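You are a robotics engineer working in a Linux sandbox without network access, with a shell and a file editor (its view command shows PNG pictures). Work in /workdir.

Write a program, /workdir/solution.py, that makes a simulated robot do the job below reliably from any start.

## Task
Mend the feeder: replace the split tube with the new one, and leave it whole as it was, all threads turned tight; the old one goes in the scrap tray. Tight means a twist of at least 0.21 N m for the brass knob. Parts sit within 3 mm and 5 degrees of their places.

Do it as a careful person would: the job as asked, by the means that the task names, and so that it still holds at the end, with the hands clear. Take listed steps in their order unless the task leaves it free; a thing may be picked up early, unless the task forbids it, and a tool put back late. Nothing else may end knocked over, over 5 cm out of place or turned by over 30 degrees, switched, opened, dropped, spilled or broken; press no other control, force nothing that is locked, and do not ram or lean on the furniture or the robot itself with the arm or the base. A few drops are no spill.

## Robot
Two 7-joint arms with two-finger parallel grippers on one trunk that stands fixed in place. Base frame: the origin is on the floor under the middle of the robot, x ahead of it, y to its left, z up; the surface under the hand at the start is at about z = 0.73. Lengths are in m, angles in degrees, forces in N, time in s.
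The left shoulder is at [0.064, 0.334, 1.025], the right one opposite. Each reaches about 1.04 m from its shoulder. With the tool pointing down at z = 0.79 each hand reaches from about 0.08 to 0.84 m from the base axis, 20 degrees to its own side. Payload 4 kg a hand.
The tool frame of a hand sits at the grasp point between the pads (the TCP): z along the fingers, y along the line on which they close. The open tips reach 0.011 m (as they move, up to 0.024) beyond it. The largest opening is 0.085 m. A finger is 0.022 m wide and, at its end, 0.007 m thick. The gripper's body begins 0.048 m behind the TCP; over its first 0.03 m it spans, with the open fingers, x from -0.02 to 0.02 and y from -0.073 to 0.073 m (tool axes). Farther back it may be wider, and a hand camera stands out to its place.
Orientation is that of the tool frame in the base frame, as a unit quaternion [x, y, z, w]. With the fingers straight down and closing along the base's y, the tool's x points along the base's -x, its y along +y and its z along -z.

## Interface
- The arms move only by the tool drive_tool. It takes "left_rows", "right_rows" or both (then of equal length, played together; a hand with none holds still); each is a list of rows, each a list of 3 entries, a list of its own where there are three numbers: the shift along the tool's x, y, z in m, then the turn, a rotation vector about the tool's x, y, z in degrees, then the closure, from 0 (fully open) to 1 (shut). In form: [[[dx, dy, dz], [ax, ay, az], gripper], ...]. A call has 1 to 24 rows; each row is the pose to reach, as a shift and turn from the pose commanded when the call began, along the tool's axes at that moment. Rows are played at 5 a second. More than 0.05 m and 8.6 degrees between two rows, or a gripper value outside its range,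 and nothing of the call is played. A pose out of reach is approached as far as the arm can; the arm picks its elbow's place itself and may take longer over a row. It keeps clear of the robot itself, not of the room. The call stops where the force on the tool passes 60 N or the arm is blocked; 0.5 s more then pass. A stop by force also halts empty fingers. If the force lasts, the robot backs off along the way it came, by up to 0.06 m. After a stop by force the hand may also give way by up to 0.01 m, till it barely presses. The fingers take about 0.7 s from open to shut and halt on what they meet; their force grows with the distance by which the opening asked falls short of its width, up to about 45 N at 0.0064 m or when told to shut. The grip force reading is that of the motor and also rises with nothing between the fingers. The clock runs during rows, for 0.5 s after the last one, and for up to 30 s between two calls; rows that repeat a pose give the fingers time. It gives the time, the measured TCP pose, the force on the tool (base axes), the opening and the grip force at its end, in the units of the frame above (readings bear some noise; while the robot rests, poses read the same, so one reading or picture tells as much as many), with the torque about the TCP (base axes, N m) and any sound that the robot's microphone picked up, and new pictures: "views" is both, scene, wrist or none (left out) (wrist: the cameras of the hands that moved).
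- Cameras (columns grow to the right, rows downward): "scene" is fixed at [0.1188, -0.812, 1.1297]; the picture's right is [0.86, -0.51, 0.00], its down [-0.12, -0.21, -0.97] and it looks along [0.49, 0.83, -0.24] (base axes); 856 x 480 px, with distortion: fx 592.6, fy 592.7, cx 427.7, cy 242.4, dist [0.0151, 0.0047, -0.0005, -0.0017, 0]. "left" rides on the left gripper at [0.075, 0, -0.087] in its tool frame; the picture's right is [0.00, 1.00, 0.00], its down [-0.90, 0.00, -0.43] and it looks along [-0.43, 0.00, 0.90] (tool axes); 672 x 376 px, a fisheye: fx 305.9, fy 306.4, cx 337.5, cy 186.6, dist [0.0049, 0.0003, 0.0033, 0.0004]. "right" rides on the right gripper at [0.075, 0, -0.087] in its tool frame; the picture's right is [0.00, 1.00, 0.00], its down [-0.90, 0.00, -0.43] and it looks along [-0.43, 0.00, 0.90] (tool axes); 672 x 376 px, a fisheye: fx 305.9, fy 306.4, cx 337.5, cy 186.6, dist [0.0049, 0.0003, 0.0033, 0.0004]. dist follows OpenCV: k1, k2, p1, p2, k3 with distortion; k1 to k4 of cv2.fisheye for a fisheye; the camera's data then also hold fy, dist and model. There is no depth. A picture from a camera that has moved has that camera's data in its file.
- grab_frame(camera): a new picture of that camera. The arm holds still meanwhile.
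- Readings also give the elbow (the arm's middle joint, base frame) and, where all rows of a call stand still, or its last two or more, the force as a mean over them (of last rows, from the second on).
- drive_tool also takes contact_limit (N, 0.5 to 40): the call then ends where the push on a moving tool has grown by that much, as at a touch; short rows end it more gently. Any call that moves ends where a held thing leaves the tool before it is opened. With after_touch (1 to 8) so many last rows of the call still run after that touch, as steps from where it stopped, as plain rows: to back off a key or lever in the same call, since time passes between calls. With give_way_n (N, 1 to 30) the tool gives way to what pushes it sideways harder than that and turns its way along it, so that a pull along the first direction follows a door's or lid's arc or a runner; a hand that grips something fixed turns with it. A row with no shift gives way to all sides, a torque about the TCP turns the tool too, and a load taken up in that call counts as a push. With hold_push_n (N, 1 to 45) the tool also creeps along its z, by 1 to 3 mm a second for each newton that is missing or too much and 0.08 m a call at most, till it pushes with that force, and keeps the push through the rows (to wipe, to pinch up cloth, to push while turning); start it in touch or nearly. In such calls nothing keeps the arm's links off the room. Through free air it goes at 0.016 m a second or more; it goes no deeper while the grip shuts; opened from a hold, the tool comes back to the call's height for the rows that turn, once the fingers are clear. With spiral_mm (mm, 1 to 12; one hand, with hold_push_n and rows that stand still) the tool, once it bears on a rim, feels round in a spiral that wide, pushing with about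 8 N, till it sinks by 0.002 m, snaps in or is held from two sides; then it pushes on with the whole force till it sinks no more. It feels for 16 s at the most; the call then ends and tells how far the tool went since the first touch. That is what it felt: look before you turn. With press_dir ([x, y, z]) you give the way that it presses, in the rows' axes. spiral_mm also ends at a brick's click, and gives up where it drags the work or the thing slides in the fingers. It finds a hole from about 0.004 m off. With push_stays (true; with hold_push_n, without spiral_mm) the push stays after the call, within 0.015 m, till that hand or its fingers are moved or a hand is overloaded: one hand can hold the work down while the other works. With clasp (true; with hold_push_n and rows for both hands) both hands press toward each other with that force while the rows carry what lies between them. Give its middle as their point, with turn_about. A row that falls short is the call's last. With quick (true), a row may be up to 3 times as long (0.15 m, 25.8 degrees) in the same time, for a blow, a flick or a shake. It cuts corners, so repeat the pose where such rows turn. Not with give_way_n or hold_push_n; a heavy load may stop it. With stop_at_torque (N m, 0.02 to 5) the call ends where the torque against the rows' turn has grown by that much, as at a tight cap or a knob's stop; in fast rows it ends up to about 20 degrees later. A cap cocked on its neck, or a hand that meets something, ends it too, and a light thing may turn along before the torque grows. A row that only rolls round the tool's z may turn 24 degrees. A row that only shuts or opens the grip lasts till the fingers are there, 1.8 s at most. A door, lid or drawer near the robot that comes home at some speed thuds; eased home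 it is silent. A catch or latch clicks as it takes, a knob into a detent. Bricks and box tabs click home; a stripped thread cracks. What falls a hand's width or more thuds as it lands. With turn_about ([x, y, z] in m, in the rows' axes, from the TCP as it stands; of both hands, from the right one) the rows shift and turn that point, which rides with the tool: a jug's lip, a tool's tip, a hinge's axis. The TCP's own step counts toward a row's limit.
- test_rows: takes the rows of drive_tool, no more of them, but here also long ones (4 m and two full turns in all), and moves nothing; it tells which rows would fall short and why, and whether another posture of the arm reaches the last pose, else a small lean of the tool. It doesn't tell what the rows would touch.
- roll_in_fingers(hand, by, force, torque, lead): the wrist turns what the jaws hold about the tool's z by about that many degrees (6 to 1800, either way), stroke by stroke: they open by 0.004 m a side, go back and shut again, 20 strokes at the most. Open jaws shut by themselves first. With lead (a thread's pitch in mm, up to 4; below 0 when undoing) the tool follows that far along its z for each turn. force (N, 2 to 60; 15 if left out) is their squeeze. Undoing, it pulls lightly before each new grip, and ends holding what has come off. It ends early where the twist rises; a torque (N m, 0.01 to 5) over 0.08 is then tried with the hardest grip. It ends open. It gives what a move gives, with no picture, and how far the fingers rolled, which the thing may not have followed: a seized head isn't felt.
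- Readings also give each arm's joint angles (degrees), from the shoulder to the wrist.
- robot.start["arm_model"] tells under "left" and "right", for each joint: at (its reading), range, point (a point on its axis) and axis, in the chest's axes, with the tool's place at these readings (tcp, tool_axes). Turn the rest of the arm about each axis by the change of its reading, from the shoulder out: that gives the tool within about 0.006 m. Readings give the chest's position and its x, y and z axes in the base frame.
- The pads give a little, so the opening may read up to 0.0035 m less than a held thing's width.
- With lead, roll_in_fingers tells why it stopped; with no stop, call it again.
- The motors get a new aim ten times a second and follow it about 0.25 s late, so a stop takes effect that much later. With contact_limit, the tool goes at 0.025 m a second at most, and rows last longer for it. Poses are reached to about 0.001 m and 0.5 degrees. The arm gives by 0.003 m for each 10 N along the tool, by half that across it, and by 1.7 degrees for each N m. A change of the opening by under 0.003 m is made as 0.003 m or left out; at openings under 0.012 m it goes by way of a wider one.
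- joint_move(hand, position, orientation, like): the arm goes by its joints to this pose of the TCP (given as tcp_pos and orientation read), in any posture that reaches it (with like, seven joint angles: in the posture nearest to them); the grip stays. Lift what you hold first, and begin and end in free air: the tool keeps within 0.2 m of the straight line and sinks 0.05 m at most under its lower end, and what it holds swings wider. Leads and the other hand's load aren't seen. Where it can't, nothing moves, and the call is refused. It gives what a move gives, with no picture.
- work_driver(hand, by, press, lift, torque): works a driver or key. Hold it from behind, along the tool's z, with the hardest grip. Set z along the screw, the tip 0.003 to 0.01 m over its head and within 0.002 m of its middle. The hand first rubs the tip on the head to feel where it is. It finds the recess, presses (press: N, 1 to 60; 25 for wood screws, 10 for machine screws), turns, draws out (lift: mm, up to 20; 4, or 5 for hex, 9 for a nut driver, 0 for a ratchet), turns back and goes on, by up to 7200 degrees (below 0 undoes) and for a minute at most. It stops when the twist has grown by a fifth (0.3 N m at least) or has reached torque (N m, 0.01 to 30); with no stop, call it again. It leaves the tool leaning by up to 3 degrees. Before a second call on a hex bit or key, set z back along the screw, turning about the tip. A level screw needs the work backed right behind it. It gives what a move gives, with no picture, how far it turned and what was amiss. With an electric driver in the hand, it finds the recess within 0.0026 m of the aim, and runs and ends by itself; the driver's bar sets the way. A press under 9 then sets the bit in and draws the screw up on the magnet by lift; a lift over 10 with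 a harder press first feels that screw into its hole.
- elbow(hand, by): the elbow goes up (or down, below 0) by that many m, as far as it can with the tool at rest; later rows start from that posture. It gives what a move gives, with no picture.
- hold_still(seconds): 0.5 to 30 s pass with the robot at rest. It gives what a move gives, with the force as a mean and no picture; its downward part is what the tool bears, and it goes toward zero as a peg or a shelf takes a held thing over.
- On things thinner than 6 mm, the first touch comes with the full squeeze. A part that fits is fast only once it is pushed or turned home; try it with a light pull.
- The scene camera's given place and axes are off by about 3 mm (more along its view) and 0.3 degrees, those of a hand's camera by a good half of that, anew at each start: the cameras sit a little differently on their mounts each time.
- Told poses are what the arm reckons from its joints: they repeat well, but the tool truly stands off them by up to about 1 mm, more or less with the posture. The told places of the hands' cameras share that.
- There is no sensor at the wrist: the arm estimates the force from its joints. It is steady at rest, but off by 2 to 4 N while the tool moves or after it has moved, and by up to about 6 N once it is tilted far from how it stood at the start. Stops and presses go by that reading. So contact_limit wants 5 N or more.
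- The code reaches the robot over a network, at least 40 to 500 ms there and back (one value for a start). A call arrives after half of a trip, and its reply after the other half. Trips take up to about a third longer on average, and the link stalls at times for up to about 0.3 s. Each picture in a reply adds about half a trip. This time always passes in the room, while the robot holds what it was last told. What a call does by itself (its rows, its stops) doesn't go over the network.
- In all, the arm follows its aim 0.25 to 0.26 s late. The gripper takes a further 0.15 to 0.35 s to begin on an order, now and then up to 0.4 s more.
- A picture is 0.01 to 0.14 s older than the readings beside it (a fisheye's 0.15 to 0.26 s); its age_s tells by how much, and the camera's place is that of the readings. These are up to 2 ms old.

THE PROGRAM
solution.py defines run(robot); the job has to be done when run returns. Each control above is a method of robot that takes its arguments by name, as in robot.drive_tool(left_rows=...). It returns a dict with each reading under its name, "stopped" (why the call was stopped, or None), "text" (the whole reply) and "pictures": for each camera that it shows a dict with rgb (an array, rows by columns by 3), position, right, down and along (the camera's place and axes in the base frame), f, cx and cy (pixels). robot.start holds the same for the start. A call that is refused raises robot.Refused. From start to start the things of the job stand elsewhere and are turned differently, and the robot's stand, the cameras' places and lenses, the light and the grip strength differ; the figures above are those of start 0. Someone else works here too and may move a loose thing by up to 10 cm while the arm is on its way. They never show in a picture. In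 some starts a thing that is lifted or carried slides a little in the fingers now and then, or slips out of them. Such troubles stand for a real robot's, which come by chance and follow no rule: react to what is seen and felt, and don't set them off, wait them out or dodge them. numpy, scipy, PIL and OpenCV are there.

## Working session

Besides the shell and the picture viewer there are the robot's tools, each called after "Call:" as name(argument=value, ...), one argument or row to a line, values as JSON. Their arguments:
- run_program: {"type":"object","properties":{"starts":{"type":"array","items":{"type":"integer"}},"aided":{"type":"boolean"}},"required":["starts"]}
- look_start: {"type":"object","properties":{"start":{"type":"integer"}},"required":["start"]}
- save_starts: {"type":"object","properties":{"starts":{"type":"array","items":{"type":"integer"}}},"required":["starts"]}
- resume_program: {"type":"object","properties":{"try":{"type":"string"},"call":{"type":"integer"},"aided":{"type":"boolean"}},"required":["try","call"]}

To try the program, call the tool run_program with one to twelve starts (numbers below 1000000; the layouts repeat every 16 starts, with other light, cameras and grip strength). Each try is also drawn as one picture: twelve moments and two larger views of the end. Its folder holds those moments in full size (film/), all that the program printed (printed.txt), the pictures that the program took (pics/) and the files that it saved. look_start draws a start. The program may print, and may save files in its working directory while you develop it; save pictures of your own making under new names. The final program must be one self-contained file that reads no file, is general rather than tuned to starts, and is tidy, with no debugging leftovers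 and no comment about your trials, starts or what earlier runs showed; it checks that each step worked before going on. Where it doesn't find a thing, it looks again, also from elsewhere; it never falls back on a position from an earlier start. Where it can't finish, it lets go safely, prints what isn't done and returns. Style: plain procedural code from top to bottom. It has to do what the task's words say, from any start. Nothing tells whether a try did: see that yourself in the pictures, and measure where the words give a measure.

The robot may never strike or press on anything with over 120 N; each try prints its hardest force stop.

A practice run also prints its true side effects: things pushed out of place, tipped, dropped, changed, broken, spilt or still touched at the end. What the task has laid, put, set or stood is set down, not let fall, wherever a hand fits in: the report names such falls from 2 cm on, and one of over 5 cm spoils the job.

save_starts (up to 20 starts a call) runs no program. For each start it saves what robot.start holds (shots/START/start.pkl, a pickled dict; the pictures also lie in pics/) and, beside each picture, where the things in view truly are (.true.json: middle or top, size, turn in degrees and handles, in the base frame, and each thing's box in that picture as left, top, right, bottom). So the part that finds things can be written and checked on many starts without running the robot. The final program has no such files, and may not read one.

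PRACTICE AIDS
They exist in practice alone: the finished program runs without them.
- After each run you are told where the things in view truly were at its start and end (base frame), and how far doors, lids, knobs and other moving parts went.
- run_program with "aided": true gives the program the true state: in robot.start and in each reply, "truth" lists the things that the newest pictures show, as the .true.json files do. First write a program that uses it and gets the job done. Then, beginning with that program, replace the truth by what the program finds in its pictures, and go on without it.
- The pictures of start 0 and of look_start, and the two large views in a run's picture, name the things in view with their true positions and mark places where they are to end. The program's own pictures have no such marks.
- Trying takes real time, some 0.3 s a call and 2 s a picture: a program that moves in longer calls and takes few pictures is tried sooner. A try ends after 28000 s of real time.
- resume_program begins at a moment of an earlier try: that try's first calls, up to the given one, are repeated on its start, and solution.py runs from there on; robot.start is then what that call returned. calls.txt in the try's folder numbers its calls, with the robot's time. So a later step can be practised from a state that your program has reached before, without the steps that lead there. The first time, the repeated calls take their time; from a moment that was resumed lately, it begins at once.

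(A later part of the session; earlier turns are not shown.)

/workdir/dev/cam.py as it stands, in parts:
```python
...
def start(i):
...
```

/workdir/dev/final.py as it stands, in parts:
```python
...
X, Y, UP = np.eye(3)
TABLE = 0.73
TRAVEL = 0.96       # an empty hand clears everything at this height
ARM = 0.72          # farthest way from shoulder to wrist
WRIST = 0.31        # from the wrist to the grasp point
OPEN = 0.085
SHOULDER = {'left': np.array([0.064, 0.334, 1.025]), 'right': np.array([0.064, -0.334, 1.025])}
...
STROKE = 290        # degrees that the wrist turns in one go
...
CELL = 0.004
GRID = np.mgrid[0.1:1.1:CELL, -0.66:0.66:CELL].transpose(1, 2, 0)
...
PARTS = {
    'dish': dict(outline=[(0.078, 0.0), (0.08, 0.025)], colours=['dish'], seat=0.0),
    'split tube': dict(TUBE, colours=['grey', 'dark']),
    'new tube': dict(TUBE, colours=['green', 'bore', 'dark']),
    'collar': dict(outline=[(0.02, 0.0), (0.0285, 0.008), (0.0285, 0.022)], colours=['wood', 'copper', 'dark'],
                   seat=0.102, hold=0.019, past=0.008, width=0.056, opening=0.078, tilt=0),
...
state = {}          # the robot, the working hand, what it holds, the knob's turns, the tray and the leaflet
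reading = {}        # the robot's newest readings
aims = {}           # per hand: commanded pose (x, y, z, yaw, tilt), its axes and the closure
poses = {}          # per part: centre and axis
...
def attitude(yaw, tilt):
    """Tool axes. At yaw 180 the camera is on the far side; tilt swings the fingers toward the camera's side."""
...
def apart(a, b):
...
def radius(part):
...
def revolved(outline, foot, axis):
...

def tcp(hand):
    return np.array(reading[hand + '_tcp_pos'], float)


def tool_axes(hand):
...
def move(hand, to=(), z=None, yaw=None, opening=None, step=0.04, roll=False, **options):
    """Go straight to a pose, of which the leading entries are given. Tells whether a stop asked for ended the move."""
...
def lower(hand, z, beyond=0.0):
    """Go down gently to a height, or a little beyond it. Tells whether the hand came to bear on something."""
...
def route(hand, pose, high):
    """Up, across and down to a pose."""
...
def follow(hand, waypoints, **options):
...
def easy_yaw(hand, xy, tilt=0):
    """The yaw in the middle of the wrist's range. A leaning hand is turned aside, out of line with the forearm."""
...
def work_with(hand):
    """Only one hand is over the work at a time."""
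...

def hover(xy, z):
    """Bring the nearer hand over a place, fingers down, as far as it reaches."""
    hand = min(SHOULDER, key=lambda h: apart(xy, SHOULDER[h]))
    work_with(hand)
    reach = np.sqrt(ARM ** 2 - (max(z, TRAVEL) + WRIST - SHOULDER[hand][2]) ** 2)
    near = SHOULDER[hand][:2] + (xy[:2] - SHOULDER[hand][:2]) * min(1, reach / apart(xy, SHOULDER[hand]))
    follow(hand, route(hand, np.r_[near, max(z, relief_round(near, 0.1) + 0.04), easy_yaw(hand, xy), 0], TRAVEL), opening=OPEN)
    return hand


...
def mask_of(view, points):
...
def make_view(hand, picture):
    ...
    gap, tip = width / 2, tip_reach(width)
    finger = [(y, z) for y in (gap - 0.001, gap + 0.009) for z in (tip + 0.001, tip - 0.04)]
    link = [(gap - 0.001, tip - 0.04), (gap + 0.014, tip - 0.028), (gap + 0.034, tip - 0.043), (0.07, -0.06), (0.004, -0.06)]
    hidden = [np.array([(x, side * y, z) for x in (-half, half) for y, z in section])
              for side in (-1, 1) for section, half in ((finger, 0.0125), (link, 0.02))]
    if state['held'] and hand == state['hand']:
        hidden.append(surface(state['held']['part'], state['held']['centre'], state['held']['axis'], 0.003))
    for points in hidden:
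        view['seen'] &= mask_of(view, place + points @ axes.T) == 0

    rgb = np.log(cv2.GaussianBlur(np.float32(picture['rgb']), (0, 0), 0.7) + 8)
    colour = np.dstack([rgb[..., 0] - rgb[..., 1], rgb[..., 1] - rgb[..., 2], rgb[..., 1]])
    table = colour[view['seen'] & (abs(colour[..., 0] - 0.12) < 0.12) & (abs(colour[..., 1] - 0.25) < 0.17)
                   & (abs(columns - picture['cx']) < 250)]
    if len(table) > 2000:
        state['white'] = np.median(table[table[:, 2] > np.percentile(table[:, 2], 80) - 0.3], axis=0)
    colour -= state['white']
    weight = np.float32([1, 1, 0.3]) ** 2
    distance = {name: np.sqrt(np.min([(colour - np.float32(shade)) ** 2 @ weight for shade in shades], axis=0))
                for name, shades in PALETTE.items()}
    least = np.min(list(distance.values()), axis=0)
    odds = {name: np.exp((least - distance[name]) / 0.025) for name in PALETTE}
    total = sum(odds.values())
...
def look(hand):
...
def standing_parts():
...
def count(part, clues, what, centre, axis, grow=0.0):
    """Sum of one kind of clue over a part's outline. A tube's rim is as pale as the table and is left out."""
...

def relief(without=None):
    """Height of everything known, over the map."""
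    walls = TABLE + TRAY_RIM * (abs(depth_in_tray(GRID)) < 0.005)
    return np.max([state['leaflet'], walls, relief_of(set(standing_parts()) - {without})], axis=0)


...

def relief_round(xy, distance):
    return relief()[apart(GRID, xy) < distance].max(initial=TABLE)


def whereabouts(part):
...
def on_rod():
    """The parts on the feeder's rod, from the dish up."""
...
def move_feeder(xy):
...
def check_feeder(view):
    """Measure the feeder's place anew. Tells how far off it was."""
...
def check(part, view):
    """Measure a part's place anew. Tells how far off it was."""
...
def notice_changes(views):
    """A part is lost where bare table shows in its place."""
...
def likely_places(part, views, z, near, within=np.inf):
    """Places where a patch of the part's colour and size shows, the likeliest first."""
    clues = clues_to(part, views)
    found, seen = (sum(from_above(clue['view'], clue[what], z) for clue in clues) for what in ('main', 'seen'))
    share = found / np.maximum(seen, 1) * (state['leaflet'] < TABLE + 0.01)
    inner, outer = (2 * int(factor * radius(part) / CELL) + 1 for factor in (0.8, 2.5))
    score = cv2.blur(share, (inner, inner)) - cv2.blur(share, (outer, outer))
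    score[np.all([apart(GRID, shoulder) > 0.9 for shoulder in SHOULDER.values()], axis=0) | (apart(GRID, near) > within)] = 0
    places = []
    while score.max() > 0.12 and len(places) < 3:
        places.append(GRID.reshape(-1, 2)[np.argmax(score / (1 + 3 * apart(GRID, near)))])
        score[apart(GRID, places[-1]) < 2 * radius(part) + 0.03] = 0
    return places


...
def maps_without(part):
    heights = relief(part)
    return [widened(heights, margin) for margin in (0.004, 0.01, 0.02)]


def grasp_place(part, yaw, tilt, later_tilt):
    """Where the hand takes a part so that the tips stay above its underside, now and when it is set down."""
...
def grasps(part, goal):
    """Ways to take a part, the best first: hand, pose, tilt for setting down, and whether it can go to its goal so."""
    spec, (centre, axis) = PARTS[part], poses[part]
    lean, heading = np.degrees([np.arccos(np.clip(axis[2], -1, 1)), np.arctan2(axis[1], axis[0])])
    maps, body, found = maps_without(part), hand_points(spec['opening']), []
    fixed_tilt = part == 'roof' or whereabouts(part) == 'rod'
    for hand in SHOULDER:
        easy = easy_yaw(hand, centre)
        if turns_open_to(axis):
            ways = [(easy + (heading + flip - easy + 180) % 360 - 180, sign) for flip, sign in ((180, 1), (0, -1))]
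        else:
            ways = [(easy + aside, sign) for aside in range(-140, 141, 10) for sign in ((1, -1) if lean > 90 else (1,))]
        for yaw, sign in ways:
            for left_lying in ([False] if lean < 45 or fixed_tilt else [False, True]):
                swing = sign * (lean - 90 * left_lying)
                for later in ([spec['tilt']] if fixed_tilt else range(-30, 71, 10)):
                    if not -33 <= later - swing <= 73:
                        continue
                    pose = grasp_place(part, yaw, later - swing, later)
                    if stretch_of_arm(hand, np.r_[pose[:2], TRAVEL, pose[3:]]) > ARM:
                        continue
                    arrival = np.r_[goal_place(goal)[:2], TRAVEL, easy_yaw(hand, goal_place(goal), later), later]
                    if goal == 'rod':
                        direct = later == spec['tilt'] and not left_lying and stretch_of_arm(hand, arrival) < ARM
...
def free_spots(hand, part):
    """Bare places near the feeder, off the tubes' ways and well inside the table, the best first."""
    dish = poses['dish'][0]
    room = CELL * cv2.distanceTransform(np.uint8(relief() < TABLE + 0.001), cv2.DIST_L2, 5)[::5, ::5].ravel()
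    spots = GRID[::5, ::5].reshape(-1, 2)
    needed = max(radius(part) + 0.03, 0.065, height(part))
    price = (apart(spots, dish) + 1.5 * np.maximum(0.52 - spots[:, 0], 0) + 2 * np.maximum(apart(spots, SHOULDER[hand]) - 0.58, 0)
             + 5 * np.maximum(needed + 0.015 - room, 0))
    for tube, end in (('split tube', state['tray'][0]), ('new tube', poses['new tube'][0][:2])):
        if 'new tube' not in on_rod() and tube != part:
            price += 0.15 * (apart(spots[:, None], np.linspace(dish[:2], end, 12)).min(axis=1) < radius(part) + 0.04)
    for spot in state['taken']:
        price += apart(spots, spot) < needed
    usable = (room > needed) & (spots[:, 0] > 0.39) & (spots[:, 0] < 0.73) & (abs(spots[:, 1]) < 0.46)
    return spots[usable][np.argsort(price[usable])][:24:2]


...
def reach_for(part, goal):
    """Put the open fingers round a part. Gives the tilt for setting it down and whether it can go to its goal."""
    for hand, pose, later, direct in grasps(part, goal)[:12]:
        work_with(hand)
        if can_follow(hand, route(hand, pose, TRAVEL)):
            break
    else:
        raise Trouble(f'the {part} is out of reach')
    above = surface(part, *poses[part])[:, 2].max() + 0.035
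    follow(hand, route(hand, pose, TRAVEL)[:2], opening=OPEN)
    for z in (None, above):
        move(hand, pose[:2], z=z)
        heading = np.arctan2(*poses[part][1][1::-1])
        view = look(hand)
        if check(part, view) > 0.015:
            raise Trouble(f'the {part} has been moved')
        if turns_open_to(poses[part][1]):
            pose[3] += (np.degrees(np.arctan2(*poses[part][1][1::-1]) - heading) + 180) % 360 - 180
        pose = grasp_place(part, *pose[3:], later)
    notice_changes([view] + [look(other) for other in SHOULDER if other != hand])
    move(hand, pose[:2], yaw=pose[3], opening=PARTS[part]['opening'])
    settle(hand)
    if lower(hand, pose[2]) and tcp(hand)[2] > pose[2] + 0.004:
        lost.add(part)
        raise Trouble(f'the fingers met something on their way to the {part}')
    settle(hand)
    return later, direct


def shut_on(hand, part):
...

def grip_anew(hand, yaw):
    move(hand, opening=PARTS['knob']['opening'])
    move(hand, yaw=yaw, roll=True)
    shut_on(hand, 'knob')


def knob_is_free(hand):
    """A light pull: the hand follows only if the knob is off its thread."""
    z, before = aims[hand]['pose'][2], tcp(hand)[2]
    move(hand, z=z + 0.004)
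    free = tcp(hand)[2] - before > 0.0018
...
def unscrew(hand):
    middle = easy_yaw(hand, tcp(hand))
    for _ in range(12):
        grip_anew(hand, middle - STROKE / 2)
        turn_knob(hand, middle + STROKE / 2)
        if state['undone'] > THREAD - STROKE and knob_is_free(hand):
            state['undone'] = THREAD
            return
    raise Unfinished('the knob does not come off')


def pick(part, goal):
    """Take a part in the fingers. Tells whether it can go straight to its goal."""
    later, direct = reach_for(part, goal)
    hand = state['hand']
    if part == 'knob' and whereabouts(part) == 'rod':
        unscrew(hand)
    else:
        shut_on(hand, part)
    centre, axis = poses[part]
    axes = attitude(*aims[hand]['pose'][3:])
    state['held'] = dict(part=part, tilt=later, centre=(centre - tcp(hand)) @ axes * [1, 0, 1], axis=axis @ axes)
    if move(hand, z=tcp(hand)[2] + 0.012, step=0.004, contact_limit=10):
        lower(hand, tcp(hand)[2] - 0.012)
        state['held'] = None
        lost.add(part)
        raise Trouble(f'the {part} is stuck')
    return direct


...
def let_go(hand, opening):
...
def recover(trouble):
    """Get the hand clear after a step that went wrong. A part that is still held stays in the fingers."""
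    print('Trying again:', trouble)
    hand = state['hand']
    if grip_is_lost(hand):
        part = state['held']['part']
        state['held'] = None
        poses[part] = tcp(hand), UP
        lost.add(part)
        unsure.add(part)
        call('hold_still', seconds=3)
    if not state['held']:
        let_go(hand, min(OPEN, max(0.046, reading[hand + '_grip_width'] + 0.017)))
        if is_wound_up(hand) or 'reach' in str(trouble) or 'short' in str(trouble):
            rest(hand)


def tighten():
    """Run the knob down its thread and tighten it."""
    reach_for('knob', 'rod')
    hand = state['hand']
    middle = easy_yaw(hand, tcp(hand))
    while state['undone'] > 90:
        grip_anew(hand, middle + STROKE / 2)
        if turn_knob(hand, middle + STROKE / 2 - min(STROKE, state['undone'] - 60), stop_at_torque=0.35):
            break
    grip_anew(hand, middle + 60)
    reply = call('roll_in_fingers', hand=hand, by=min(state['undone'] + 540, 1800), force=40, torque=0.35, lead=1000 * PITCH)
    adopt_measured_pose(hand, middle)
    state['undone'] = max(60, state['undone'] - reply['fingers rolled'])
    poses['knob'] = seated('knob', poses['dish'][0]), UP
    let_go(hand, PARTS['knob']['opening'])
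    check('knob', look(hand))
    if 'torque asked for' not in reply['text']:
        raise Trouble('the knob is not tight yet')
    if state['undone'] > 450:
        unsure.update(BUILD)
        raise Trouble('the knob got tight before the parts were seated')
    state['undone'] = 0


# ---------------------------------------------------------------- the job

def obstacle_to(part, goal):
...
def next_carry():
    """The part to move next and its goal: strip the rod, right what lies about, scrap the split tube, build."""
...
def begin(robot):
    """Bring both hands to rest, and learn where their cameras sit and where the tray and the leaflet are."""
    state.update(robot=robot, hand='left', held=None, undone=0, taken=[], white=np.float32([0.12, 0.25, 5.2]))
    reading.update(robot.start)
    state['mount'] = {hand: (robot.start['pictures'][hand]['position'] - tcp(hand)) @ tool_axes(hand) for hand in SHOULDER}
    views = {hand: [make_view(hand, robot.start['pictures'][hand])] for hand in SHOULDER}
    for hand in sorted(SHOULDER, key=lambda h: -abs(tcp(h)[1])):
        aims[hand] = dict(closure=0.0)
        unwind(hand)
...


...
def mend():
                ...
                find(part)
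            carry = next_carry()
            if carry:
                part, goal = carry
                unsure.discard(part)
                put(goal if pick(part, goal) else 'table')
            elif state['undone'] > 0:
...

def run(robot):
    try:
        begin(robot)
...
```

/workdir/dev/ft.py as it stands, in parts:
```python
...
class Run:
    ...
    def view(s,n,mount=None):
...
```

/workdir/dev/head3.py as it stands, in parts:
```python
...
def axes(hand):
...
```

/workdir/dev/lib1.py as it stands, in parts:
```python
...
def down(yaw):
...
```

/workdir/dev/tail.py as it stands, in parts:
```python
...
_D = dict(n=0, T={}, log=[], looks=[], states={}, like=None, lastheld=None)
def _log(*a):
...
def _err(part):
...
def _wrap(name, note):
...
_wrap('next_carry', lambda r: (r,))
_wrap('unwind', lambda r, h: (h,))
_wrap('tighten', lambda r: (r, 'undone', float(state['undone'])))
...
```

View /workdir/pics/z.png

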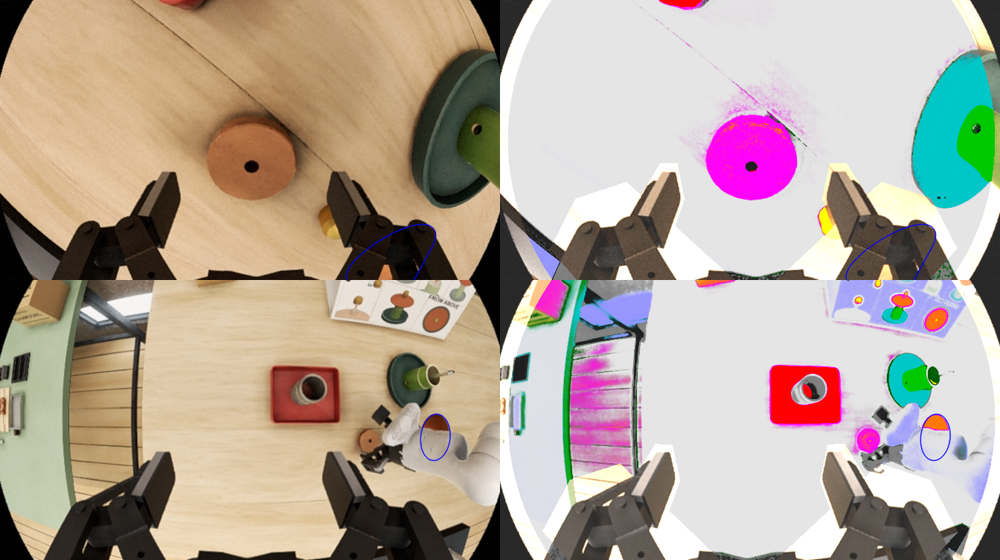

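```bash
cd /workdir && python3 - <<'EOF'
s = open('dev/final.py').read()
def rep(a, b, n=1):
    global s
    assert s.count(a) == n, (s.count(a), a)
    s = s.replace(a, b)

rep("ARM = 0.72          # farthest way from shoulder to wrist", "ARM = 0.727         # farthest way from shoulder to wrist")
rep("""def hover(xy, z):
    \"\"\"Bring the nearer hand over a place, fingers down, as far as it reaches.\"\"\"
    hand = min(SHOULDER, key=lambda h: apart(xy, SHOULDER[h]))
    work_with(hand)
    reach = np.sqrt(ARM ** 2 - (max(z, TRAVEL) + WRIST - SHOULDER[hand][2]) ** 2)
    near = SHOULDER[hand][:2] + (xy[:2] - SHOULDER[hand][:2]) * min(1, reach / apart(xy, SHOULDER[hand]))
""", """def nearer_hand(xy):
    return min(SHOULDER, key=lambda hand: apart(xy, SHOULDER[hand]))


def way_from_shoulders(xy):
    return np.min([apart(xy, shoulder) for shoulder in SHOULDER.values()], axis=0)


def reach_at(z):
    \"\"\"How far from its shoulder a hand gets at a height, fingers down.\"\"\"
    return np.sqrt(ARM ** 2 - (z + WRIST - SHOULDER['left'][2]) ** 2)


def hover(xy, z):
    \"\"\"Bring the nearer hand over a place, fingers down, as far as it reaches.\"\"\"
    hand = nearer_hand(xy)
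    work_with(hand)
    share = min(1, (reach_at(max(z, TRAVEL)) - 0.01) / way_from_shoulders(xy))
    near = SHOULDER[hand][:2] + share * (xy[:2] - SHOULDER[hand][:2])
""")
rep("np.all([apart(GRID, shoulder) > 0.9 for shoulder in SHOULDER.values()], axis=0)", "(way_from_shoulders(GRID) > 0.9)")

# the other arm in the pictures
rep("""    \"\"\"Sort a hand camera's pixels by colour, leaving out the fingers and what they hold.\"\"\"""",
    """    \"\"\"Sort a hand camera's pixels by colour, leaving out the fingers, what they hold and the other arm.\"\"\"""")
rep("""        view['seen'] &= mask_of(view, place + points @ axes.T) == 0
""", """        view['seen'] &= mask_of(view, place + points @ axes.T) == 0
    other = other_hand(hand)
    joints = [tcp(other), tcp(other) - WRIST * tool_axes(other)[:, 2], np.array(reading[other + '_elbow'])]
    for point in np.linspace(joints[:-1], joints[1:], 8).reshape(-1, 3):
        if (point - view['position']) @ picture['along'] > 0.05:
            view['seen'] &= mask_of(view, revolved([(0.04, -0.05), (0.065, 0), (0.04, 0.05)], point, UP)) == 0
""")
rep("""def tcp(hand):""", """def other_hand(hand):
    return 'left' if hand == 'right' else 'right'


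def tcp(hand):""")
rep("""    notice_changes([view] + [look(other) for other in SHOULDER if other != hand])
""", """    if not state['retrying']:
        notice_changes([view, look(other_hand(hand))])
""")
rep("""    print('Trying again:', trouble)
    hand = state['hand']
""", """    print('Trying again:', trouble)
    state['retrying'] = True
    hand = state['hand']
""")
rep("""    state['held'] = None
    let_go(hand, PARTS[part]['opening'])
""", """    state.update(held=None, retrying=False)
    let_go(hand, PARTS[part]['opening'])
""")
rep("held=None, undone=0, taken=[], white=np.float32([0.12, 0.25, 5.2]))", "held=None, undone=0, drawn=np.zeros(2), taken=[], retrying=False,\n                 white=np.float32([0.12, 0.25, 5.2]))")

# centring on the knob
rep("""def grip_anew(hand, yaw):
    move(hand, opening=PARTS['knob']['opening'])
    move(hand, yaw=yaw, roll=True)
    shut_on(hand, 'knob')
""", """def grip_anew(hand, yaw):
    \"\"\"Shut on the knob at this yaw. The pads draw the hand toward the knob's middle, and the aim follows.\"\"\"
    move(hand, opening=PARTS['knob']['opening'])
    move(hand, yaw=yaw, roll=True)
    shut_on(hand, 'knob')
    aim, across = aims[hand]['pose'][:2], attitude(yaw, 0)[:2, 1]
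    off = (tcp(hand)[:2] - aim) @ across
    if abs(off) > 0.0004:
        move(hand, aim + off * across)
""")
rep("""    middle = easy_yaw(hand, tcp(hand))
    for _ in range(12):
""", """    middle = easy_yaw(hand, tcp(hand))
    grip_anew(hand, middle - STROKE / 2 + 90)
    for _ in range(12):
""")
rep("""    middle = easy_yaw(hand, tcp(hand))
    while state['undone'] > 90:
""", """    middle = easy_yaw(hand, tcp(hand))
    grip_anew(hand, middle + STROKE / 2 - 90)
    while state['undone'] > 90:
""")

# relief without several parts, free room
rep("""def relief(without=None):""", """def relief(without=()):""")
rep("set(standing_parts()) - {without})", "set(standing_parts()) - set(without))")
rep("    heights = relief(part)\n", "    heights = relief([part])\n")
rep("""def relief_round(xy, distance):""", """def room(without=()):
    \"\"\"Distance to the nearest thing, over the map.\"\"\"
    return CELL * cv2.distanceTransform(np.uint8(relief(without) < TABLE + 0.001), cv2.DIST_L2, 5)


def relief_round(xy, distance):""")
rep("""    room = CELL * cv2.distanceTransform(np.uint8(relief() < TABLE + 0.001), cv2.DIST_L2, 5)[::5, ::5].ravel()
    spots = GRID[::5, ::5].reshape(-1, 2)
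""", """    spots, clear = GRID[::5, ::5].reshape(-1, 2), room()[::5, ::5].ravel()
""")
rep("needed + 0.015 - room, 0", "needed + 0.015 - clear, 0")
rep("usable = (room > needed)", "usable = (clear > needed)")

rep("""    fixed_tilt = part == 'roof' or whereabouts(part) == 'rod'
""", """    tilts = [spec['tilt']] if whereabouts(part) == 'rod' else range(-10, 21, 10) if part == 'roof' else range(-30, 71, 10)
""")
rep("if lean < 45 or fixed_tilt else", "if lean < 45 or part == 'roof' else")
rep("for later in ([spec['tilt']] if fixed_tilt else range(-30, 71, 10)):", "for later in tilts:")

rep("""# ---------------------------------------------------------------- the job
""", """def shift_feeder(way):
    \"\"\"Lift the closed feeder a little by its knob, with a leaning hand, and set it down this far away.\"\"\"
    hand = nearer_hand(poses['dish'][0])
    work_with(hand)
    yaw = easy_yaw(hand, poses['dish'][0], 30)
    follow(hand, route(hand, grasp_place('knob', yaw, 30, 30), TRAVEL)[:2], opening=OPEN)
    check('knob', look(hand))
    pose = grasp_place('knob', yaw, 30, 30)
    move(hand, pose[:2], opening=PARTS['knob']['opening'])
    lower(hand, pose[2])
    shut_on(hand, 'knob')
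    follow(hand, route(hand, pose + np.r_[way, 0, 0, 0], pose[2] + 0.012), step=0.004)
    let_go(hand, PARTS['knob']['opening'])
    before = poses['dish'][0]
    move_feeder(before[:2] + way)
    check_feeder(look(hand))
    state['drawn'] += (poses['dish'][0] - before)[:2]


def draw_feeder_nearer():
    spots = GRID[(room(on_rod() + ['dish']) > radius('dish') + 0.015) & (way_from_shoulders(GRID) < reach_at(1.0) - 0.01)]
    shift_feeder(spots[np.argmin(apart(spots, poses['dish'][0]))] - poses['dish'][0][:2])


# ---------------------------------------------------------------- the job
""")
rep("""            carry = next_carry()
            if carry:
""", """            carry = next_carry()
            if carry and state['undone'] == 0 and way_from_shoulders(poses['dish'][0]) > reach_at(0.975):
                draw_feeder_nearer()
            elif carry:
""")
rep("""                tighten()
            else:
""", """                tighten()
            elif np.linalg.norm(state['drawn']) > 0.01:
                shift_feeder(-state['drawn'])
            else:
""")
open('dev/final.py', 'w').write(s)
t = open('dev/tail.py').read()
t = t.replace("_wrap('unwind'", "_wrap('shift_feeder', lambda r, w: (w, state['drawn'], _err('dish')))\n_wrap('unwind'")
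t = t.replace("""def run(robot):
    _D['T']""", """_said = set()
def print(*a, _p=print):
    line = ' '.join(map(str, a))
    _D['said'] = _D.get('said', 0) + 1
    if _D['said'] <= 9 or not line.startswith('Trying'): _p(line)
def run(robot):
    _D['T']""")
open('dev/tail.py', 'w').write(t)
EOF
cat dev/final.py dev/tail.py > solution.py; python3 -c "
import solution as s
print([round(float(s.reach_at(z)),3) for z in (0.93,0.96,0.975,1.0)])"
```

```text
[0.694, 0.684, 0.679, 0.669]
```

Call:
run_program(
  starts=[30,25,12,46,41,44],
  aided=true,
)

```text
start 30: the program ran to its end; ended at 626 s after 332 calls; force stops 0; side effects: none; picture: runs/026_start30/film.png
truly, at the start (base frame, m): feeder dish middle [0.723, -0.177, 0.819], turned -4.0 degrees; new tube middle [0.665, -0.433, 0.78], turned 66.0 degrees; copper roof middle [0.723, -0.177, 0.875], turned -4.0 degrees; brass knob middle [0.723, -0.177, 0.909], turned -4.0 degrees; split tube middle [0.723, -0.177, 0.79], turned -4.0 degrees; feeder scrap top [0.73, 0.15, 0.734], turned -90.0 degrees; scrap tray middle [0.73, 0.15, 0.747], turned -90.0 degrees
truly, at the end (base frame, m): feeder dish middle [0.723, -0.177, 0.819], turned -3.0 degrees; new tube middle [0.722, -0.177, 0.79], turned 74.0 degrees; copper roof middle [0.723, -0.176, 0.875], turned 3.0 degrees; brass knob middle [0.723, -0.177, 0.909], turned -31.0 degrees; split tube middle [0.736, 0.154, 0.784], turned -2.0 degrees; feeder scrap top [0.73, 0.15, 0.734], turned -90.0 degrees
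The feeder is mended and the split tube is in the scrap tray.
time 625 calls 332 spirals 1

start 25: the program ran to its end; ended at 650 s after 350 calls; force stops 0; side effects: none; picture: runs/026_start25/film.png
truly, at the start (base frame, m): feeder dish middle [0.516, -0.145, 0.819], turned -67.0 degrees; new tube middle [0.675, -0.16, 0.78], turned 37.0 degrees; copper roof middle [0.516, -0.145, 0.875], turned -67.0 degrees; brass knob middle [0.516, -0.145, 0.909], turned -67.0 degrees; split tube middle [0.516, -0.145, 0.79], turned -67.0 degrees; feeder scrap top [0.63, 0.15, 0.734], turned -90.0 degrees
truly, at the end (base frame, m): feeder dish middle [0.516, -0.146, 0.819], turned -67.0 degrees; new tube middle [0.516, -0.147, 0.79], turned 62.0 degrees; copper roof middle [0.517, -0.147, 0.875], turned -61.0 degrees; brass knob middle [0.516, -0.146, 0.909], turned -104.0 degrees; split tube middle [0.633, 0.156, 0.784], turned -44.0 degrees; feeder scrap top [0.63, 0.15, 0.734], turned -90.0 degrees
The feeder is mended and the split tube is in the scrap tray.
time 649 calls 350 spirals 1

start 12: the program ran to its end; ended at 600 s after 332 calls; force stops 0; side effects: none; picture: runs/026_start12/film.png
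truly, at the start (base frame, m): feeder dish middle [0.678, -0.065, 0.819], turned -96.0 degrees; new tube middle [0.629, -0.262, 0.78], turned -63.0 degrees; copper roof middle [0.678, -0.065, 0.875], turned -96.0 degrees; brass knob middle [0.678, -0.065, 0.909], turned -96.0 degrees; split tube middle [0.678, -0.065, 0.79], turned -96.0 degrees; feeder scrap top [0.63, 0.25, 0.734], turned -90.0 degrees; scrap tray middle [0.63, 0.25, 0.747], turned -90.0 degrees
truly, at the end (base frame, m): feeder dish middle [0.678, -0.065, 0.819], turned -96.0 degrees; new tube middle [0.679, -0.064, 0.79], turned -71.0 degrees; copper roof middle [0.678, -0.066, 0.875], turned -89.0 degrees; brass knob middle [0.678, -0.065, 0.909], turned -103.0 degrees; split tube middle [0.634, 0.256, 0.784], turned -105.0 degrees; feeder scrap top [0.63, 0.25, 0.734], turned -90.0 degrees; scrap tray middle [0.63, 0.25, 0.747], turned -90.0 degrees
The feeder is mended and the split tube is in the scrap tray.
time 600 calls 332 spirals 1

start 46: the program ran to its end; ended at 706 s after 362 calls; force stops 0; side effects: none; picture: runs/026_start46/film.png
truly, at the start (base frame, m): feeder dish middle [0.723, -0.177, 0.819], turned -4.0 degrees; new tube middle [0.665, -0.433, 0.78], turned 66.0 degrees; copper roof middle [0.723, -0.177, 0.875], turned -4.0 degrees; brass knob middle [0.723, -0.177, 0.909], turned -4.0 degrees; split tube middle [0.723, -0.177, 0.79], turned -4.0 degrees; feeder scrap top [0.73, 0.15, 0.734], turned -90.0 degrees; scrap tray middle [0.73, 0.15, 0.747], turned -90.0 degrees
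truly, at the end (base frame, m): feeder dish middle [0.722, -0.174, 0.819], turned -4.0 degrees; new tube middle [0.723, -0.174, 0.79], turned 80.0 degrees; copper roof middle [0.723, -0.173, 0.875], turned 3.0 degrees; brass knob middle [0.722, -0.174, 0.909], turned -24.0 degrees; split tube middle [0.733, 0.153, 0.784], turned -9.0 degrees; feeder scrap top [0.73, 0.15, 0.734], turned -90.0 degrees
The feeder is mended and the split tube is in the scrap tray.
time 705 calls 362 spirals 0

start 41: the program ran to its end; ended at 566 s after 341 calls; force stops 0; side effects: none; picture: runs/026_start41/film.png
truly, at the start (base frame, m): feeder dish middle [0.516, -0.145, 0.819], turned -67.0 degrees; new tube middle [0.675, -0.16, 0.78], turned 37.0 degrees; copper roof middle [0.516, -0.145, 0.875], turned -67.0 degrees; brass knob middle [0.516, -0.145, 0.909], turned -67.0 degrees; split tube middle [0.516, -0.145, 0.79], turned -67.0 degrees; feeder scrap top [0.63, 0.15, 0.734], turned -90.0 degrees; scrap tray middle [0.63, 0.15, 0.747], turned -90.0 degrees
truly, at the end (base frame, m): feeder dish middle [0.516, -0.145, 0.819], turned -66.0 degrees; new tube middle [0.515, -0.144, 0.79], turned 61.0 degrees; copper roof middle [0.515, -0.145, 0.875], turned -46.0 degrees; brass knob middle [0.516, -0.145, 0.909], turned -105.0 degrees; split tube middle [0.637, 0.157, 0.784], turned -44.0 degrees; feeder scrap top [0.63, 0.15, 0.734], turned -90.0 degrees
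The feeder is mended and the split tube is in the scrap tray.
time 566 calls 341 spirals 0

start 44: the program ran to its end; ended at 648 s after 351 calls; force stops 0; side effects: none; picture: runs/026_start44/film.png
truly, at the start (base frame, m): feeder dish middle [0.678, -0.065, 0.819], turned -96.0 degrees; new tube middle [0.629, -0.262, 0.78], turned -63.0 degrees; copper roof middle [0.678, -0.065, 0.875], turned -96.0 degrees; brass knob middle [0.678, -0.065, 0.909], turned -96.0 degrees; split tube middle [0.678, -0.065, 0.79], turned -96.0 degrees; feeder scrap top [0.63, 0.25, 0.734], turned -90.0 degrees; scrap tray middle [0.63, 0.25, 0.747], turned -90.0 degrees
truly, at the end (base frame, m): feeder dish middle [0.678, -0.065, 0.819], turned -96.0 degrees; new tube middle [0.677, -0.066, 0.79], turned -67.0 degrees; copper roof middle [0.678, -0.065, 0.875], turned -89.0 degrees; brass knob middle [0.678, -0.065, 0.909], turned -105.0 degrees; split tube middle [0.634, 0.254, 0.784], turned -105.0 degrees; feeder scrap top [0.63, 0.25, 0.734], turned -90.0 degrees; scrap tray middle [0.63, 0.25, 0.747], turned -90.0 degrees
Trying again: the collar has been moved
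Trying again: the knob is not tight yet
The feeder is mended and the split tube is in the scrap tray.
time 647 calls 351 spirals 0
```

```bash
cd /workdir && grep "shift_feeder" runs/026_*/log.txt | cut -c1-200; grep -A1 "first touch" runs/02[46]_*/log.txt | grep push_over | cut -c1-160; grep "torque grew\|roll_in" runs/02[46]_*/log.txt | cut -c1-200; grep -c MOVED runs/026_*/log.txt
```

```text
runs/026_start46/log.txt: 41   72.5 shift_feeder [-0.02, -0.004] [-0.018, -0.004] err [0.7, 0.0, -0.0] tilt 0 
runs/026_start46/log.txt:358  700.4 shift_feeder [0.018, 0.004] [0.001, 0.0] err [1.4, 1.0, -0.0] tilt 0 
runs/024_start12/log.txt-912 1314.8 push_over_rod knob dz 0.0 in hand err [-0.4, 0.0, -0.0] tilt 0 
runs/024_start17/log.txt-285  524.0 push_over_rod knob dz 4.1 in hand err [1.4, -0.4, -3.1] tilt 1 
runs/024_start25/log.txt-367  620.6 push_over_rod knob dz -1.5 in hand err [0.3, -0.6, 1.5] tilt 0 
runs/024_start43/log.txt-310  477.2 push_over_rod knob dz -0.7 in hand err [-0.1, 0.1, 0.7] tilt 0 
runs/026_start12/log.txt-271  447.6 push_over_rod knob dz -0.5 in hand err [-1.0, 0.5, 0.5] tilt 0 
runs/026_start25/log.txt-282  494.4 push_over_rod knob dz -0.6 in hand err [0.5, 0.2, 0.6] tilt 0 
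runs/026_start30/log.txt-269  465.6 push_over_rod knob dz 0.3 in hand err [-0.1, 0.6, 0.7] tilt 1 
runs/024_start12/log.txt:966 1460.0   ! roll_in_fingers ['fingers rolled: 72.0', 'strokes: 3', 'stopped: the twist at the wrist rose to the torque asked for'] [0.676, -0.064, 0.924]
runs/024_start15/log.txt:314  616.4   ! roll_in_fingers ['fingers rolled: 70.0', 'strokes: 3', 'stopped: the twist at the wrist rose to the torque asked for'] [0.538, -0.054, 0.924]
runs/024_start17/log.txt:339  667.1   ! roll_in_fingers ['fingers rolled: 72.0', 'strokes: 3', 'stopped: the twist at the wrist rose to the torque asked for'] [0.508, 0.069, 0.924]
runs/024_start25/log.txt:422  772.7   ! roll_in_fingers ['fingers rolled: 198.0', 'strokes: 3', 'stopped: the twist at the wrist rose to the torque asked for'] [0.519, -0.15, 0.924]
runs/024_start28/log.txt:356  575.0   ! drive_tool ['stopped in row 6 (right hand): the torque grew by the amount asked'] [0.678, -0.065, 0.928]
runs/024_start28/log.txt:360  647.2   ! roll_in_fingers ['fingers rolled: 940.0', 'strokes: 6'] [0.678, -0.065, 0.924]
runs/024_start28/log.txt:385  701.6   ! roll_in_fingers ['fingers rolled: 93.0', 'strokes: 3', 'stopped: the twist at the wrist rose to the torque asked for'] [0.678, -0.065, 0.923]
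runs/024_start42/log.txt:326  552.1   ! roll_in_fingers ['fingers rolled: 70.0', 'strokes: 3', 'stopped: the twist at the wrist rose to the torque asked for'] [0.602, -0.03, 0.923]
runs/024_start43/log.txt:361  608.2   ! roll_in_fingers ['fingers rolled: 71.0', 'strokes: 3', 'stopped: the twist at the wrist rose to the torque asked for'] [0.597, -0.216, 0.924]
runs/026_start12/log.txt:324  591.4   ! roll_in_fingers ['fingers rolled: 72.0', 'strokes: 3', 'stopped: the twist at the wrist rose to the torque asked for'] [0.678, -0.066, 0.923]
runs/026_start25/log.txt:342  641.1   ! roll_in_fingers ['fingers rolled: 70.0', 'strokes: 3', 'stopped: the twist at the wrist rose to the torque asked for'] [0.516, -0.146, 0.919]
runs/026_start30/log.txt:324  615.8   ! roll_in_fingers ['fingers rolled: 70.0', 'strokes: 3', 'stopped: the twist at the wrist rose to the torque asked for'] [0.723, -0.178, 0.924]
runs/026_start41/log.txt:333  558.1   ! roll_in_fingers ['fingers rolled: 71.0', 'strokes: 3', 'stopped: the twist at the wrist rose to the torque asked for'] [0.516, -0.146, 0.923]
runs/026_start44/log.txt:304  493.4   ! drive_tool ['stopped in row 8 (right hand): the torque grew by the amount asked'] [0.678, -0.065, 0.929]
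runs/026_start44/log.txt:308  565.7   ! roll_in_fingers ['fingers rolled: 930.0', 'strokes: 6'] [0.679, -0.065, 0.928]
runs/026_start44/log.txt:343  638.1   ! roll_in_fingers ['fingers rolled: 70.0', 'strokes: 3', 'stopped: the twist at the wrist rose to the torque asked for'] [0.679, -0.065, 0.922]
runs/026_start46/log.txt:342  674.6   ! roll_in_fingers ['fingers rolled: 70.0', 'strokes: 3', 'stopped: the twist at the wrist rose to the torque asked for'] [0.705, -0.18, 0.923]
runs/026_start12/log.txt:2
runs/026_start25/log.txt:2
runs/026_start30/log.txt:1
runs/026_start41/log.txt:1
runs/026_start44/log.txt:3
runs/026_start46/log.txt:27
```

```bash
cd /workdir && for r in 023_start6 024_start17 024_start25 024_start28 024_start43; do grep -v "unwind\|next_carry\|let_go\|check_feeder" runs/$r/log.txt | grep -B2 -A4 "recover.*slipped" | grep "pick \|  ! \|examine\|MOVED\|find_on_rod.*True" | cut -c1-150; done
cat > dev/inject.py <<'EOF'


# ======================================================= drop test (development only)
import random
_I = dict(rng=None, left=0, at=None)
DROP = {'knob': 0.2, 'roof': 0.4, 'collar': 0.4, 'new tube': 0.6, 'split tube': 0.6}
_pick2, _call2, _run2 = pick, call, run
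def pick(part, goal):
    r = _pick2(part, goal)
    _I['at'] = None
    if _I['left'] > 0 and _I['rng'].random() < DROP[part]:
        _I['at'] = _I['rng'].randint(1, 22)
    return r
def call(control, **kw):
    h = state['hand']
    rows = kw.get(h + '_rows')
    if control == 'drive_tool' and state['held'] and _I['at'] is not None and rows and 'contact_limit' not in kw and 'hold_push_n' not in kw and 'stop_at_torque' not in kw:
        if _I['at'] > len(rows):
            _I['at'] -= len(rows)
        else:
            k = _I['at']; _I['at'] = None; _I['left'] -= 1
            c = 1 - min(OPEN, PARTS[state['held']['part']]['width'] + 0.006) / OPEN
            new = [[r[0], r[1], r[2] if i < k - 1 else c] for i, r in enumerate(rows[:k + 3])]
            new += [[new[-1][0], new[-1][1], c]] * 2
            _call2(control, **{h + '_rows': new[:24]})
            r = _call2(control, **{h + '_rows': [[[0, 0, 0], [0, 0, 0], 1]]})
            _log('INJECT', state['held']['part'], tcp(h))
            print('INJECT', state['held']['part'])
            r = dict(r, stopped='injected')
            return r
    return _call2(control, **kw)
def run(robot):
    _I.update(rng=random.Random(int(robot.start['pictures']['left']['rgb'].sum())), left=3)
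    _run2(robot)
EOF
cat dev/final.py dev/tail.py dev/inject.py > solution.py; python3 -c "import solution"
```

```text
104  225.8 pick roof table True right [0.484, -0.063, 0.919, 212.763, 0.0] later 0 in hand err [0.7, -0.4, -0.3] tilt 0 [8.2, 38.7, -40.5, 85.2, 26.2,
106  228.0   ! drive_tool ['stopped in row 3 (right hand): the held thing left the tool'] [0.484, -0.064, 0.976]
112  237.4 find_on_rod roof True like 0.93 
125  253.7 pick roof table True right [0.484, -0.062, 0.918, 212.785, 0.0] later 0 in hand err [0.9, 0.1, -0.1] tilt 0 [8.8, 38.8, -40.1, 85.6, 26.7, 
306  553.7   ! drive_tool ['stopped in row 5 (right hand): the held thing left the tool'] [0.6, -0.178, 0.862]
307  557.6 MOVED brass knob [0.626, -0.235, 0.744] [0.632, -0.248, 0.745] 86
324  583.4 examine knob [0.632, -0.248] True like 0.82 [0.633, -0.247, 0.745] [-0.443, 0.896, 0.0] err [0.5, 0.5, -0.2] tilt 86 astray 
325  583.4   ! test_rows ['right hand would fall short: row 12, 13, 14, 15, 16, 17, 18 (row 12: joint 7 at its end (1 is at the shoulder); short by 0.
337  601.8 pick knob rod False right [0.634, -0.25, 0.772, 113.944, -0.0] later 0 in hand err [0.4, 0.6, 0.0] tilt 86 [29.1, 58.5, 42.7, 77.1, -41.6, 
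340  606.4   ! drive_tool ['stopped in row 11 (right hand): the held thing left the tool'] [0.579, -0.232, 0.793]
358  638.8 examine knob [0.6, -0.24] True like 0.836 [0.6, -0.24, 0.743] [0.0, 0.0, 1.0] err [-0.4, -0.3, 0.5] tilt 0 table 
130  264.0 pick collar table True left [0.509, 0.069, 0.875, 149.249, 0.0] later 0 in hand err [0.7, 0.0, 0.3] tilt 0 [50.9, 40.8, 35.7, 86.7, -26.2, 
133  268.2   ! drive_tool ['heard: thud', 'stopped in row 7 (left hand): the held thing left the tool'] [0.645, 0.133, 0.953]
150  294.5 examine collar [0.628, 0.136] True like 0.869 [0.623, 0.135, 0.741] [0.0, 0.0, 1.0] err [0.3, 0.4, 0.0] tilt 0 table 
265  458.7   ! drive_tool ['heard: thud', 'stopped in row 8 (right hand): the held thing left the tool'] [0.562, -0.3, 0.948]
266  462.5 MOVED brass knob [0.581, -0.454, 0.747] [0.595, -0.445, 0.745] 88
283  484.6 examine knob [0.596, -0.448] True like 0.793 [0.595, -0.445, 0.745] [-0.554, 0.832, 0.0] err [0.4, -0.5, -0.2] tilt 88 astray 
284  484.6   ! test_rows ['right hand would fall short: row 11, 12 (row 11: joint 6, 7 at its end (1 is at the shoulder); short by 0.002 m and 39.0 de
285  484.6   ! test_rows ['right hand would fall short: row 11, 12 (row 11: joint 7 at its end (1 is at the shoulder); short by 0.0 m and 39.0 degrees
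317  530.3 pick knob table True right [0.551, -0.312, 0.766, 230.365, 60.0] later -30 in hand err [0.0, 0.6, 0.6] tilt 86 [-12.3, 62.7, 24.9, 119.4, -
319  532.0   ! drive_tool ['stopped in row 2 (right hand): the held thing left the tool'] [0.551, -0.312, 0.802]
340  568.5 examine knob [0.576, -0.308] True like 0.844 [0.575, -0.309, 0.743] [0.0, 0.0, 1.0] err [1.0, -0.0, 0.5] tilt 0 table 
263  424.1 pick knob rod True right [0.519, -0.041, 0.768, 222.839, 0.0] later 0 in hand err [-0.8, 0.1, 0.2] tilt 0 [26.8, 49.9, -9.4, 85.2, 10.0, 45
265  425.9   ! drive_tool ['stopped in row 5 (right hand): the held thing left the tool'] [0.518, -0.041, 0.876]
283  452.5 examine knob [0.44, -0.068] True like 0.871 [0.439, -0.066, 0.745] [0.917, 0.4, 0.0] err [-1.6, -0.4, -0.2] tilt 86 astray 
268  415.0 pick knob rod True right [0.6, -0.38, 0.77, 175.142, 0.0] later 0 in hand err [-0.1, 0.3, 0.3] tilt 0 [-15.9, 50.9, -18.6, 85.0, 20.0, 47.3
271  419.0   ! drive_tool ['heard: thud', 'stopped in row 5 (right hand): the held thing left the tool'] [0.598, -0.279, 0.951]
289  442.3 examine knob [0.644, -0.488] True like 0.834 [0.648, -0.491, 0.743] [0.0, 0.0, 1.0] err [-0.4, -0.5, 0.5] tilt 0 table 
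```

Call:
run_program(
  starts=[48,49,50,51,52,53],
  aided=true,
)

```text
start 48: the program ran to its end; ended at 825 s after 522 calls; force stops 0; side effects: feeder knob was dropped, not set down; feeder tube was dropped, not set down; picture: runs/027_start48/film.png
truly, at the start (base frame, m): feeder dish middle [0.581, -0.167, 0.819], turned -157.0 degrees; new tube middle [0.538, -0.373, 0.78], turned 92.0 degrees; wooden collar middle [0.581, -0.167, 0.843], turned -157.0 degrees; copper roof middle [0.581, -0.167, 0.875], turned -157.0 degrees; brass knob middle [0.581, -0.167, 0.909], turned -157.0 degrees; split tube middle [0.581, -0.167, 0.79], turned -157.0 degrees; feeder scrap top [0.63, 0.2, 0.734], turned -90.0 degrees; scrap tray middle [0.63, 0.2, 0.747], turned -90.0 degrees
truly, at the end (base frame, m): feeder dish middle [0.581, -0.167, 0.819], turned -157.0 degrees; new tube middle [0.58, -0.168, 0.79], turned 52.0 degrees; wooden collar middle [0.581, -0.168, 0.843], turned -162.0 degrees; copper roof middle [0.581, -0.168, 0.875], turned -149.0 degrees; brass knob middle [0.581, -0.167, 0.909], turned -157.0 degrees; split tube middle [0.635, 0.209, 0.784], turned -154.0 degrees; feeder scrap top [0.63, 0.2, 0.734], turned -90.0 degrees
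INJECT knob
Trying again: the knob slipped out of the fingers
INJECT new tube
Trying again: the new tube slipped out of the fingers
INJECT new tube
Trying again: the new tube slipped out of the fingers
The feeder is mended and the split tube is in the scrap tray.
time 824 calls 522 spirals 0

start 49: the program ran to its end; ended at 1501 s after 864 calls; force stops 0; side effects: feeder worn was dropped, not set down; picture: runs/027_start49/film.png
truly, at the start (base frame, m): feeder dish middle [0.509, 0.07, 0.819], turned -78.0 degrees; new tube middle [0.521, -0.095, 0.78], turned 131.0 degrees; copper roof middle [0.509, 0.07, 0.875], turned -78.0 degrees; brass knob middle [0.509, 0.07, 0.909], turned -78.0 degrees; split tube middle [0.509, 0.07, 0.79], turned -78.0 degrees; feeder scrap top [0.63, 0.3, 0.734], turned -90.0 degrees; scrap tray middle [0.63, 0.3, 0.747], turned -90.0 degrees
truly, at the end (base frame, m): feeder dish middle [0.509, 0.07, 0.819], turned -78.0 degrees; new tube middle [0.521, -0.095, 0.78], turned 131.0 degrees; wooden collar middle [0.66, 0.14, 0.741], turned -65.0 degrees; copper roof middle [0.461, 0.34, 0.751], turned -34.0 degrees; brass knob middle [0.5, 0.22, 0.743], turned -45.0 degrees; split tube middle [1.097, 0.262, 0.757], turned 9.0 degrees; feeder scrap top [0.63, 0.3, 0.734], turned -90.0 degrees; scrap tray middle [0.63, 0.3, 0.747], turned -90.0 degrees
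INJECT split tube
Trying again: the split tube slipped out of the fingers
INJECT split tube
Trying again: the split tube slipped out of the fingers
Trying again: the left hand fell short
Trying again: the left hand fell short
Trying again: the left hand fell short
Trying again: the left hand fell short
Trying again: the left hand fell short
Not done: gave up with nothing on the rod and the knob not tight
time 1501 calls 864 spirals 0

start 50: the program ran to its end; ended at 985 s after 557 calls; force stops 0; side effects: none; picture: runs/027_start50/film.png
truly, at the start (base frame, m): feeder dish middle [0.532, -0.07, 0.819], turned -79.0 degrees; new tube middle [0.488, -0.253, 0.78], turned 12.0 degrees; copper roof middle [0.532, -0.07, 0.875], turned -79.0 degrees; brass knob middle [0.532, -0.07, 0.909], turned -79.0 degrees; split tube middle [0.532, -0.07, 0.79], turned -79.0 degrees; feeder scrap top [0.63, 0.3, 0.734], turned -90.0 degrees; scrap tray middle [0.63, 0.3, 0.747], turned -90.0 degrees
truly, at the end (base frame, m): feeder dish middle [0.532, -0.07, 0.819], turned -78.0 degrees; new tube middle [0.532, -0.07, 0.79], turned -101.0 degrees; copper roof middle [0.532, -0.071, 0.875], turned -72.0 degrees; brass knob middle [0.532, -0.07, 0.909], turned -105.0 degrees; split tube middle [0.637, 0.306, 0.761], turned -3.0 degrees; feeder scrap top [0.631, 0.301, 0.734], turned -90.0 degrees; scrap tray middle [0.631, 0.301, 0.747], turned -90.0 degrees
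INJECT split tube
Trying again: the split tube slipped out of the fingers
Trying again: the fingers met something on their way to the split tube
INJECT new tube
Trying again: the new tube slipped out of the fingers
Trying again: the new tube slipped out of the fingers
INJECT new tube
Trying again: the new tube slipped out of the fingers
The feeder is mended and the split tube is in the scrap tray.
time 984 calls 557 spirals 0

start 51: the program ran to its end; ended at 843 s after 497 calls; force stops 0; side effects: none; picture: runs/027_start51/film.png
truly, at the start (base frame, m): feeder dish middle [0.654, 0.028, 0.819], turned -138.0 degrees; new tube middle [0.644, -0.195, 0.78], turned 147.0 degrees; copper roof middle [0.654, 0.028, 0.875], turned -138.0 degrees; brass knob middle [0.654, 0.028, 0.909], turned -138.0 degrees; split tube middle [0.654, 0.028, 0.79], turned -138.0 degrees; feeder scrap top [0.73, 0.25, 0.734], turned -90.0 degrees
truly, at the end (base frame, m): feeder dish middle [0.654, 0.028, 0.819], turned -138.0 degrees; new tube middle [0.655, 0.028, 0.79], turned 108.0 degrees; copper roof middle [0.654, 0.028, 0.875], turned -139.0 degrees; brass knob middle [0.654, 0.028, 0.909], turned 157.0 degrees; split tube middle [0.735, 0.253, 0.784], turned -109.0 degrees; feeder scrap top [0.741, 0.253, 0.734], turned -98.0 degrees
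INJECT knob
Trying again: the knob slipped out of the fingers
INJECT roof
Trying again: the roof slipped out of the fingers
INJECT split tube
Trying again: the split tube slipped out of the fingers
Trying again: the new tube does not go over the rod
Trying again: the new tube slipped out of the fingers
Trying again: the right hand fell short
The feeder is mended and the split tube is in the scrap tray.
time 842 calls 497 spirals 3

start 52: the program ran to its end; ended at 837 s after 437 calls; force stops 0; side effects: feeder tube was dropped, not set down; feeder roof was dropped, not set down; feeder knob was dropped, not set down; picture: runs/027_start52/film.png
truly, at the start (base frame, m): feeder dish middle [0.615, -0.08, 0.819], turned -164.0 degrees; new tube middle [0.794, -0.117, 0.78], turned 178.0 degrees; copper roof middle [0.615, -0.08, 0.875], turned -164.0 degrees; brass knob middle [0.615, -0.08, 0.909], turned -164.0 degrees; split tube middle [0.615, -0.08, 0.79], turned -164.0 degrees; feeder scrap top [0.73, 0.3, 0.734], turned -90.0 degrees
truly, at the end (base frame, m): feeder dish middle [0.615, -0.08, 0.819], turned -164.0 degrees; new tube middle [0.614, -0.081, 0.79], turned -133.0 degrees; copper roof middle [0.615, -0.079, 0.875], turned -160.0 degrees; brass knob middle [0.615, -0.08, 0.909], turned -168.0 degrees; split tube middle [0.734, 0.302, 0.784], turned -134.0 degrees; feeder scrap top [0.73, 0.3, 0.734], turned -90.0 degrees
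INJECT knob
Trying again: the knob slipped out of the fingers
INJECT roof
Trying again: the roof slipped out of the fingers
INJECT new tube
Trying again: the new tube slipped out of the fingers
Trying again: the knob is not tight yet
The feeder is mended and the split tube is in the scrap tray.
time 836 calls 437 spirals 1

start 53: the program ran to its end; ended at 773 s after 497 calls; force stops 0; side effects: none; picture: runs/027_start53/film.png
truly, at the start (base frame, m): feeder dish middle [0.637, 0.056, 0.819], turned -139.0 degrees; new tube middle [0.624, -0.141, 0.78], turned -14.0 degrees; copper roof middle [0.637, 0.056, 0.875], turned -139.0 degrees; brass knob middle [0.637, 0.056, 0.909], turned -139.0 degrees; split tube middle [0.637, 0.056, 0.79], turned -139.0 degrees; feeder scrap top [0.68, 0.35, 0.734], turned -90.0 degrees; scrap tray middle [0.68, 0.35, 0.747], turned -90.0 degrees
truly, at the end (base frame, m): feeder dish middle [0.636, 0.055, 0.819], turned -142.0 degrees; new tube middle [0.635, 0.055, 0.79], turned 101.0 degrees; copper roof middle [0.637, 0.056, 0.875], turned -141.0 degrees; brass knob middle [0.636, 0.055, 0.909], turned -157.0 degrees; split tube middle [0.656, 0.372, 0.784], turned -106.0 degrees; feeder scrap top [0.68, 0.35, 0.734], turned -90.0 degrees; scrap tray middle [0.68, 0.35, 0.747], turned -90.0 degrees
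INJECT split tube
Trying again: the split tube slipped out of the fingers
INJECT new tube
Trying again: the new tube slipped out of the fingers
INJECT new tube
Trying again: the new tube slipped out of the fingers
The feeder is mended and the split tube is in the scrap tray.
time 773 calls 497 spirals 1
```

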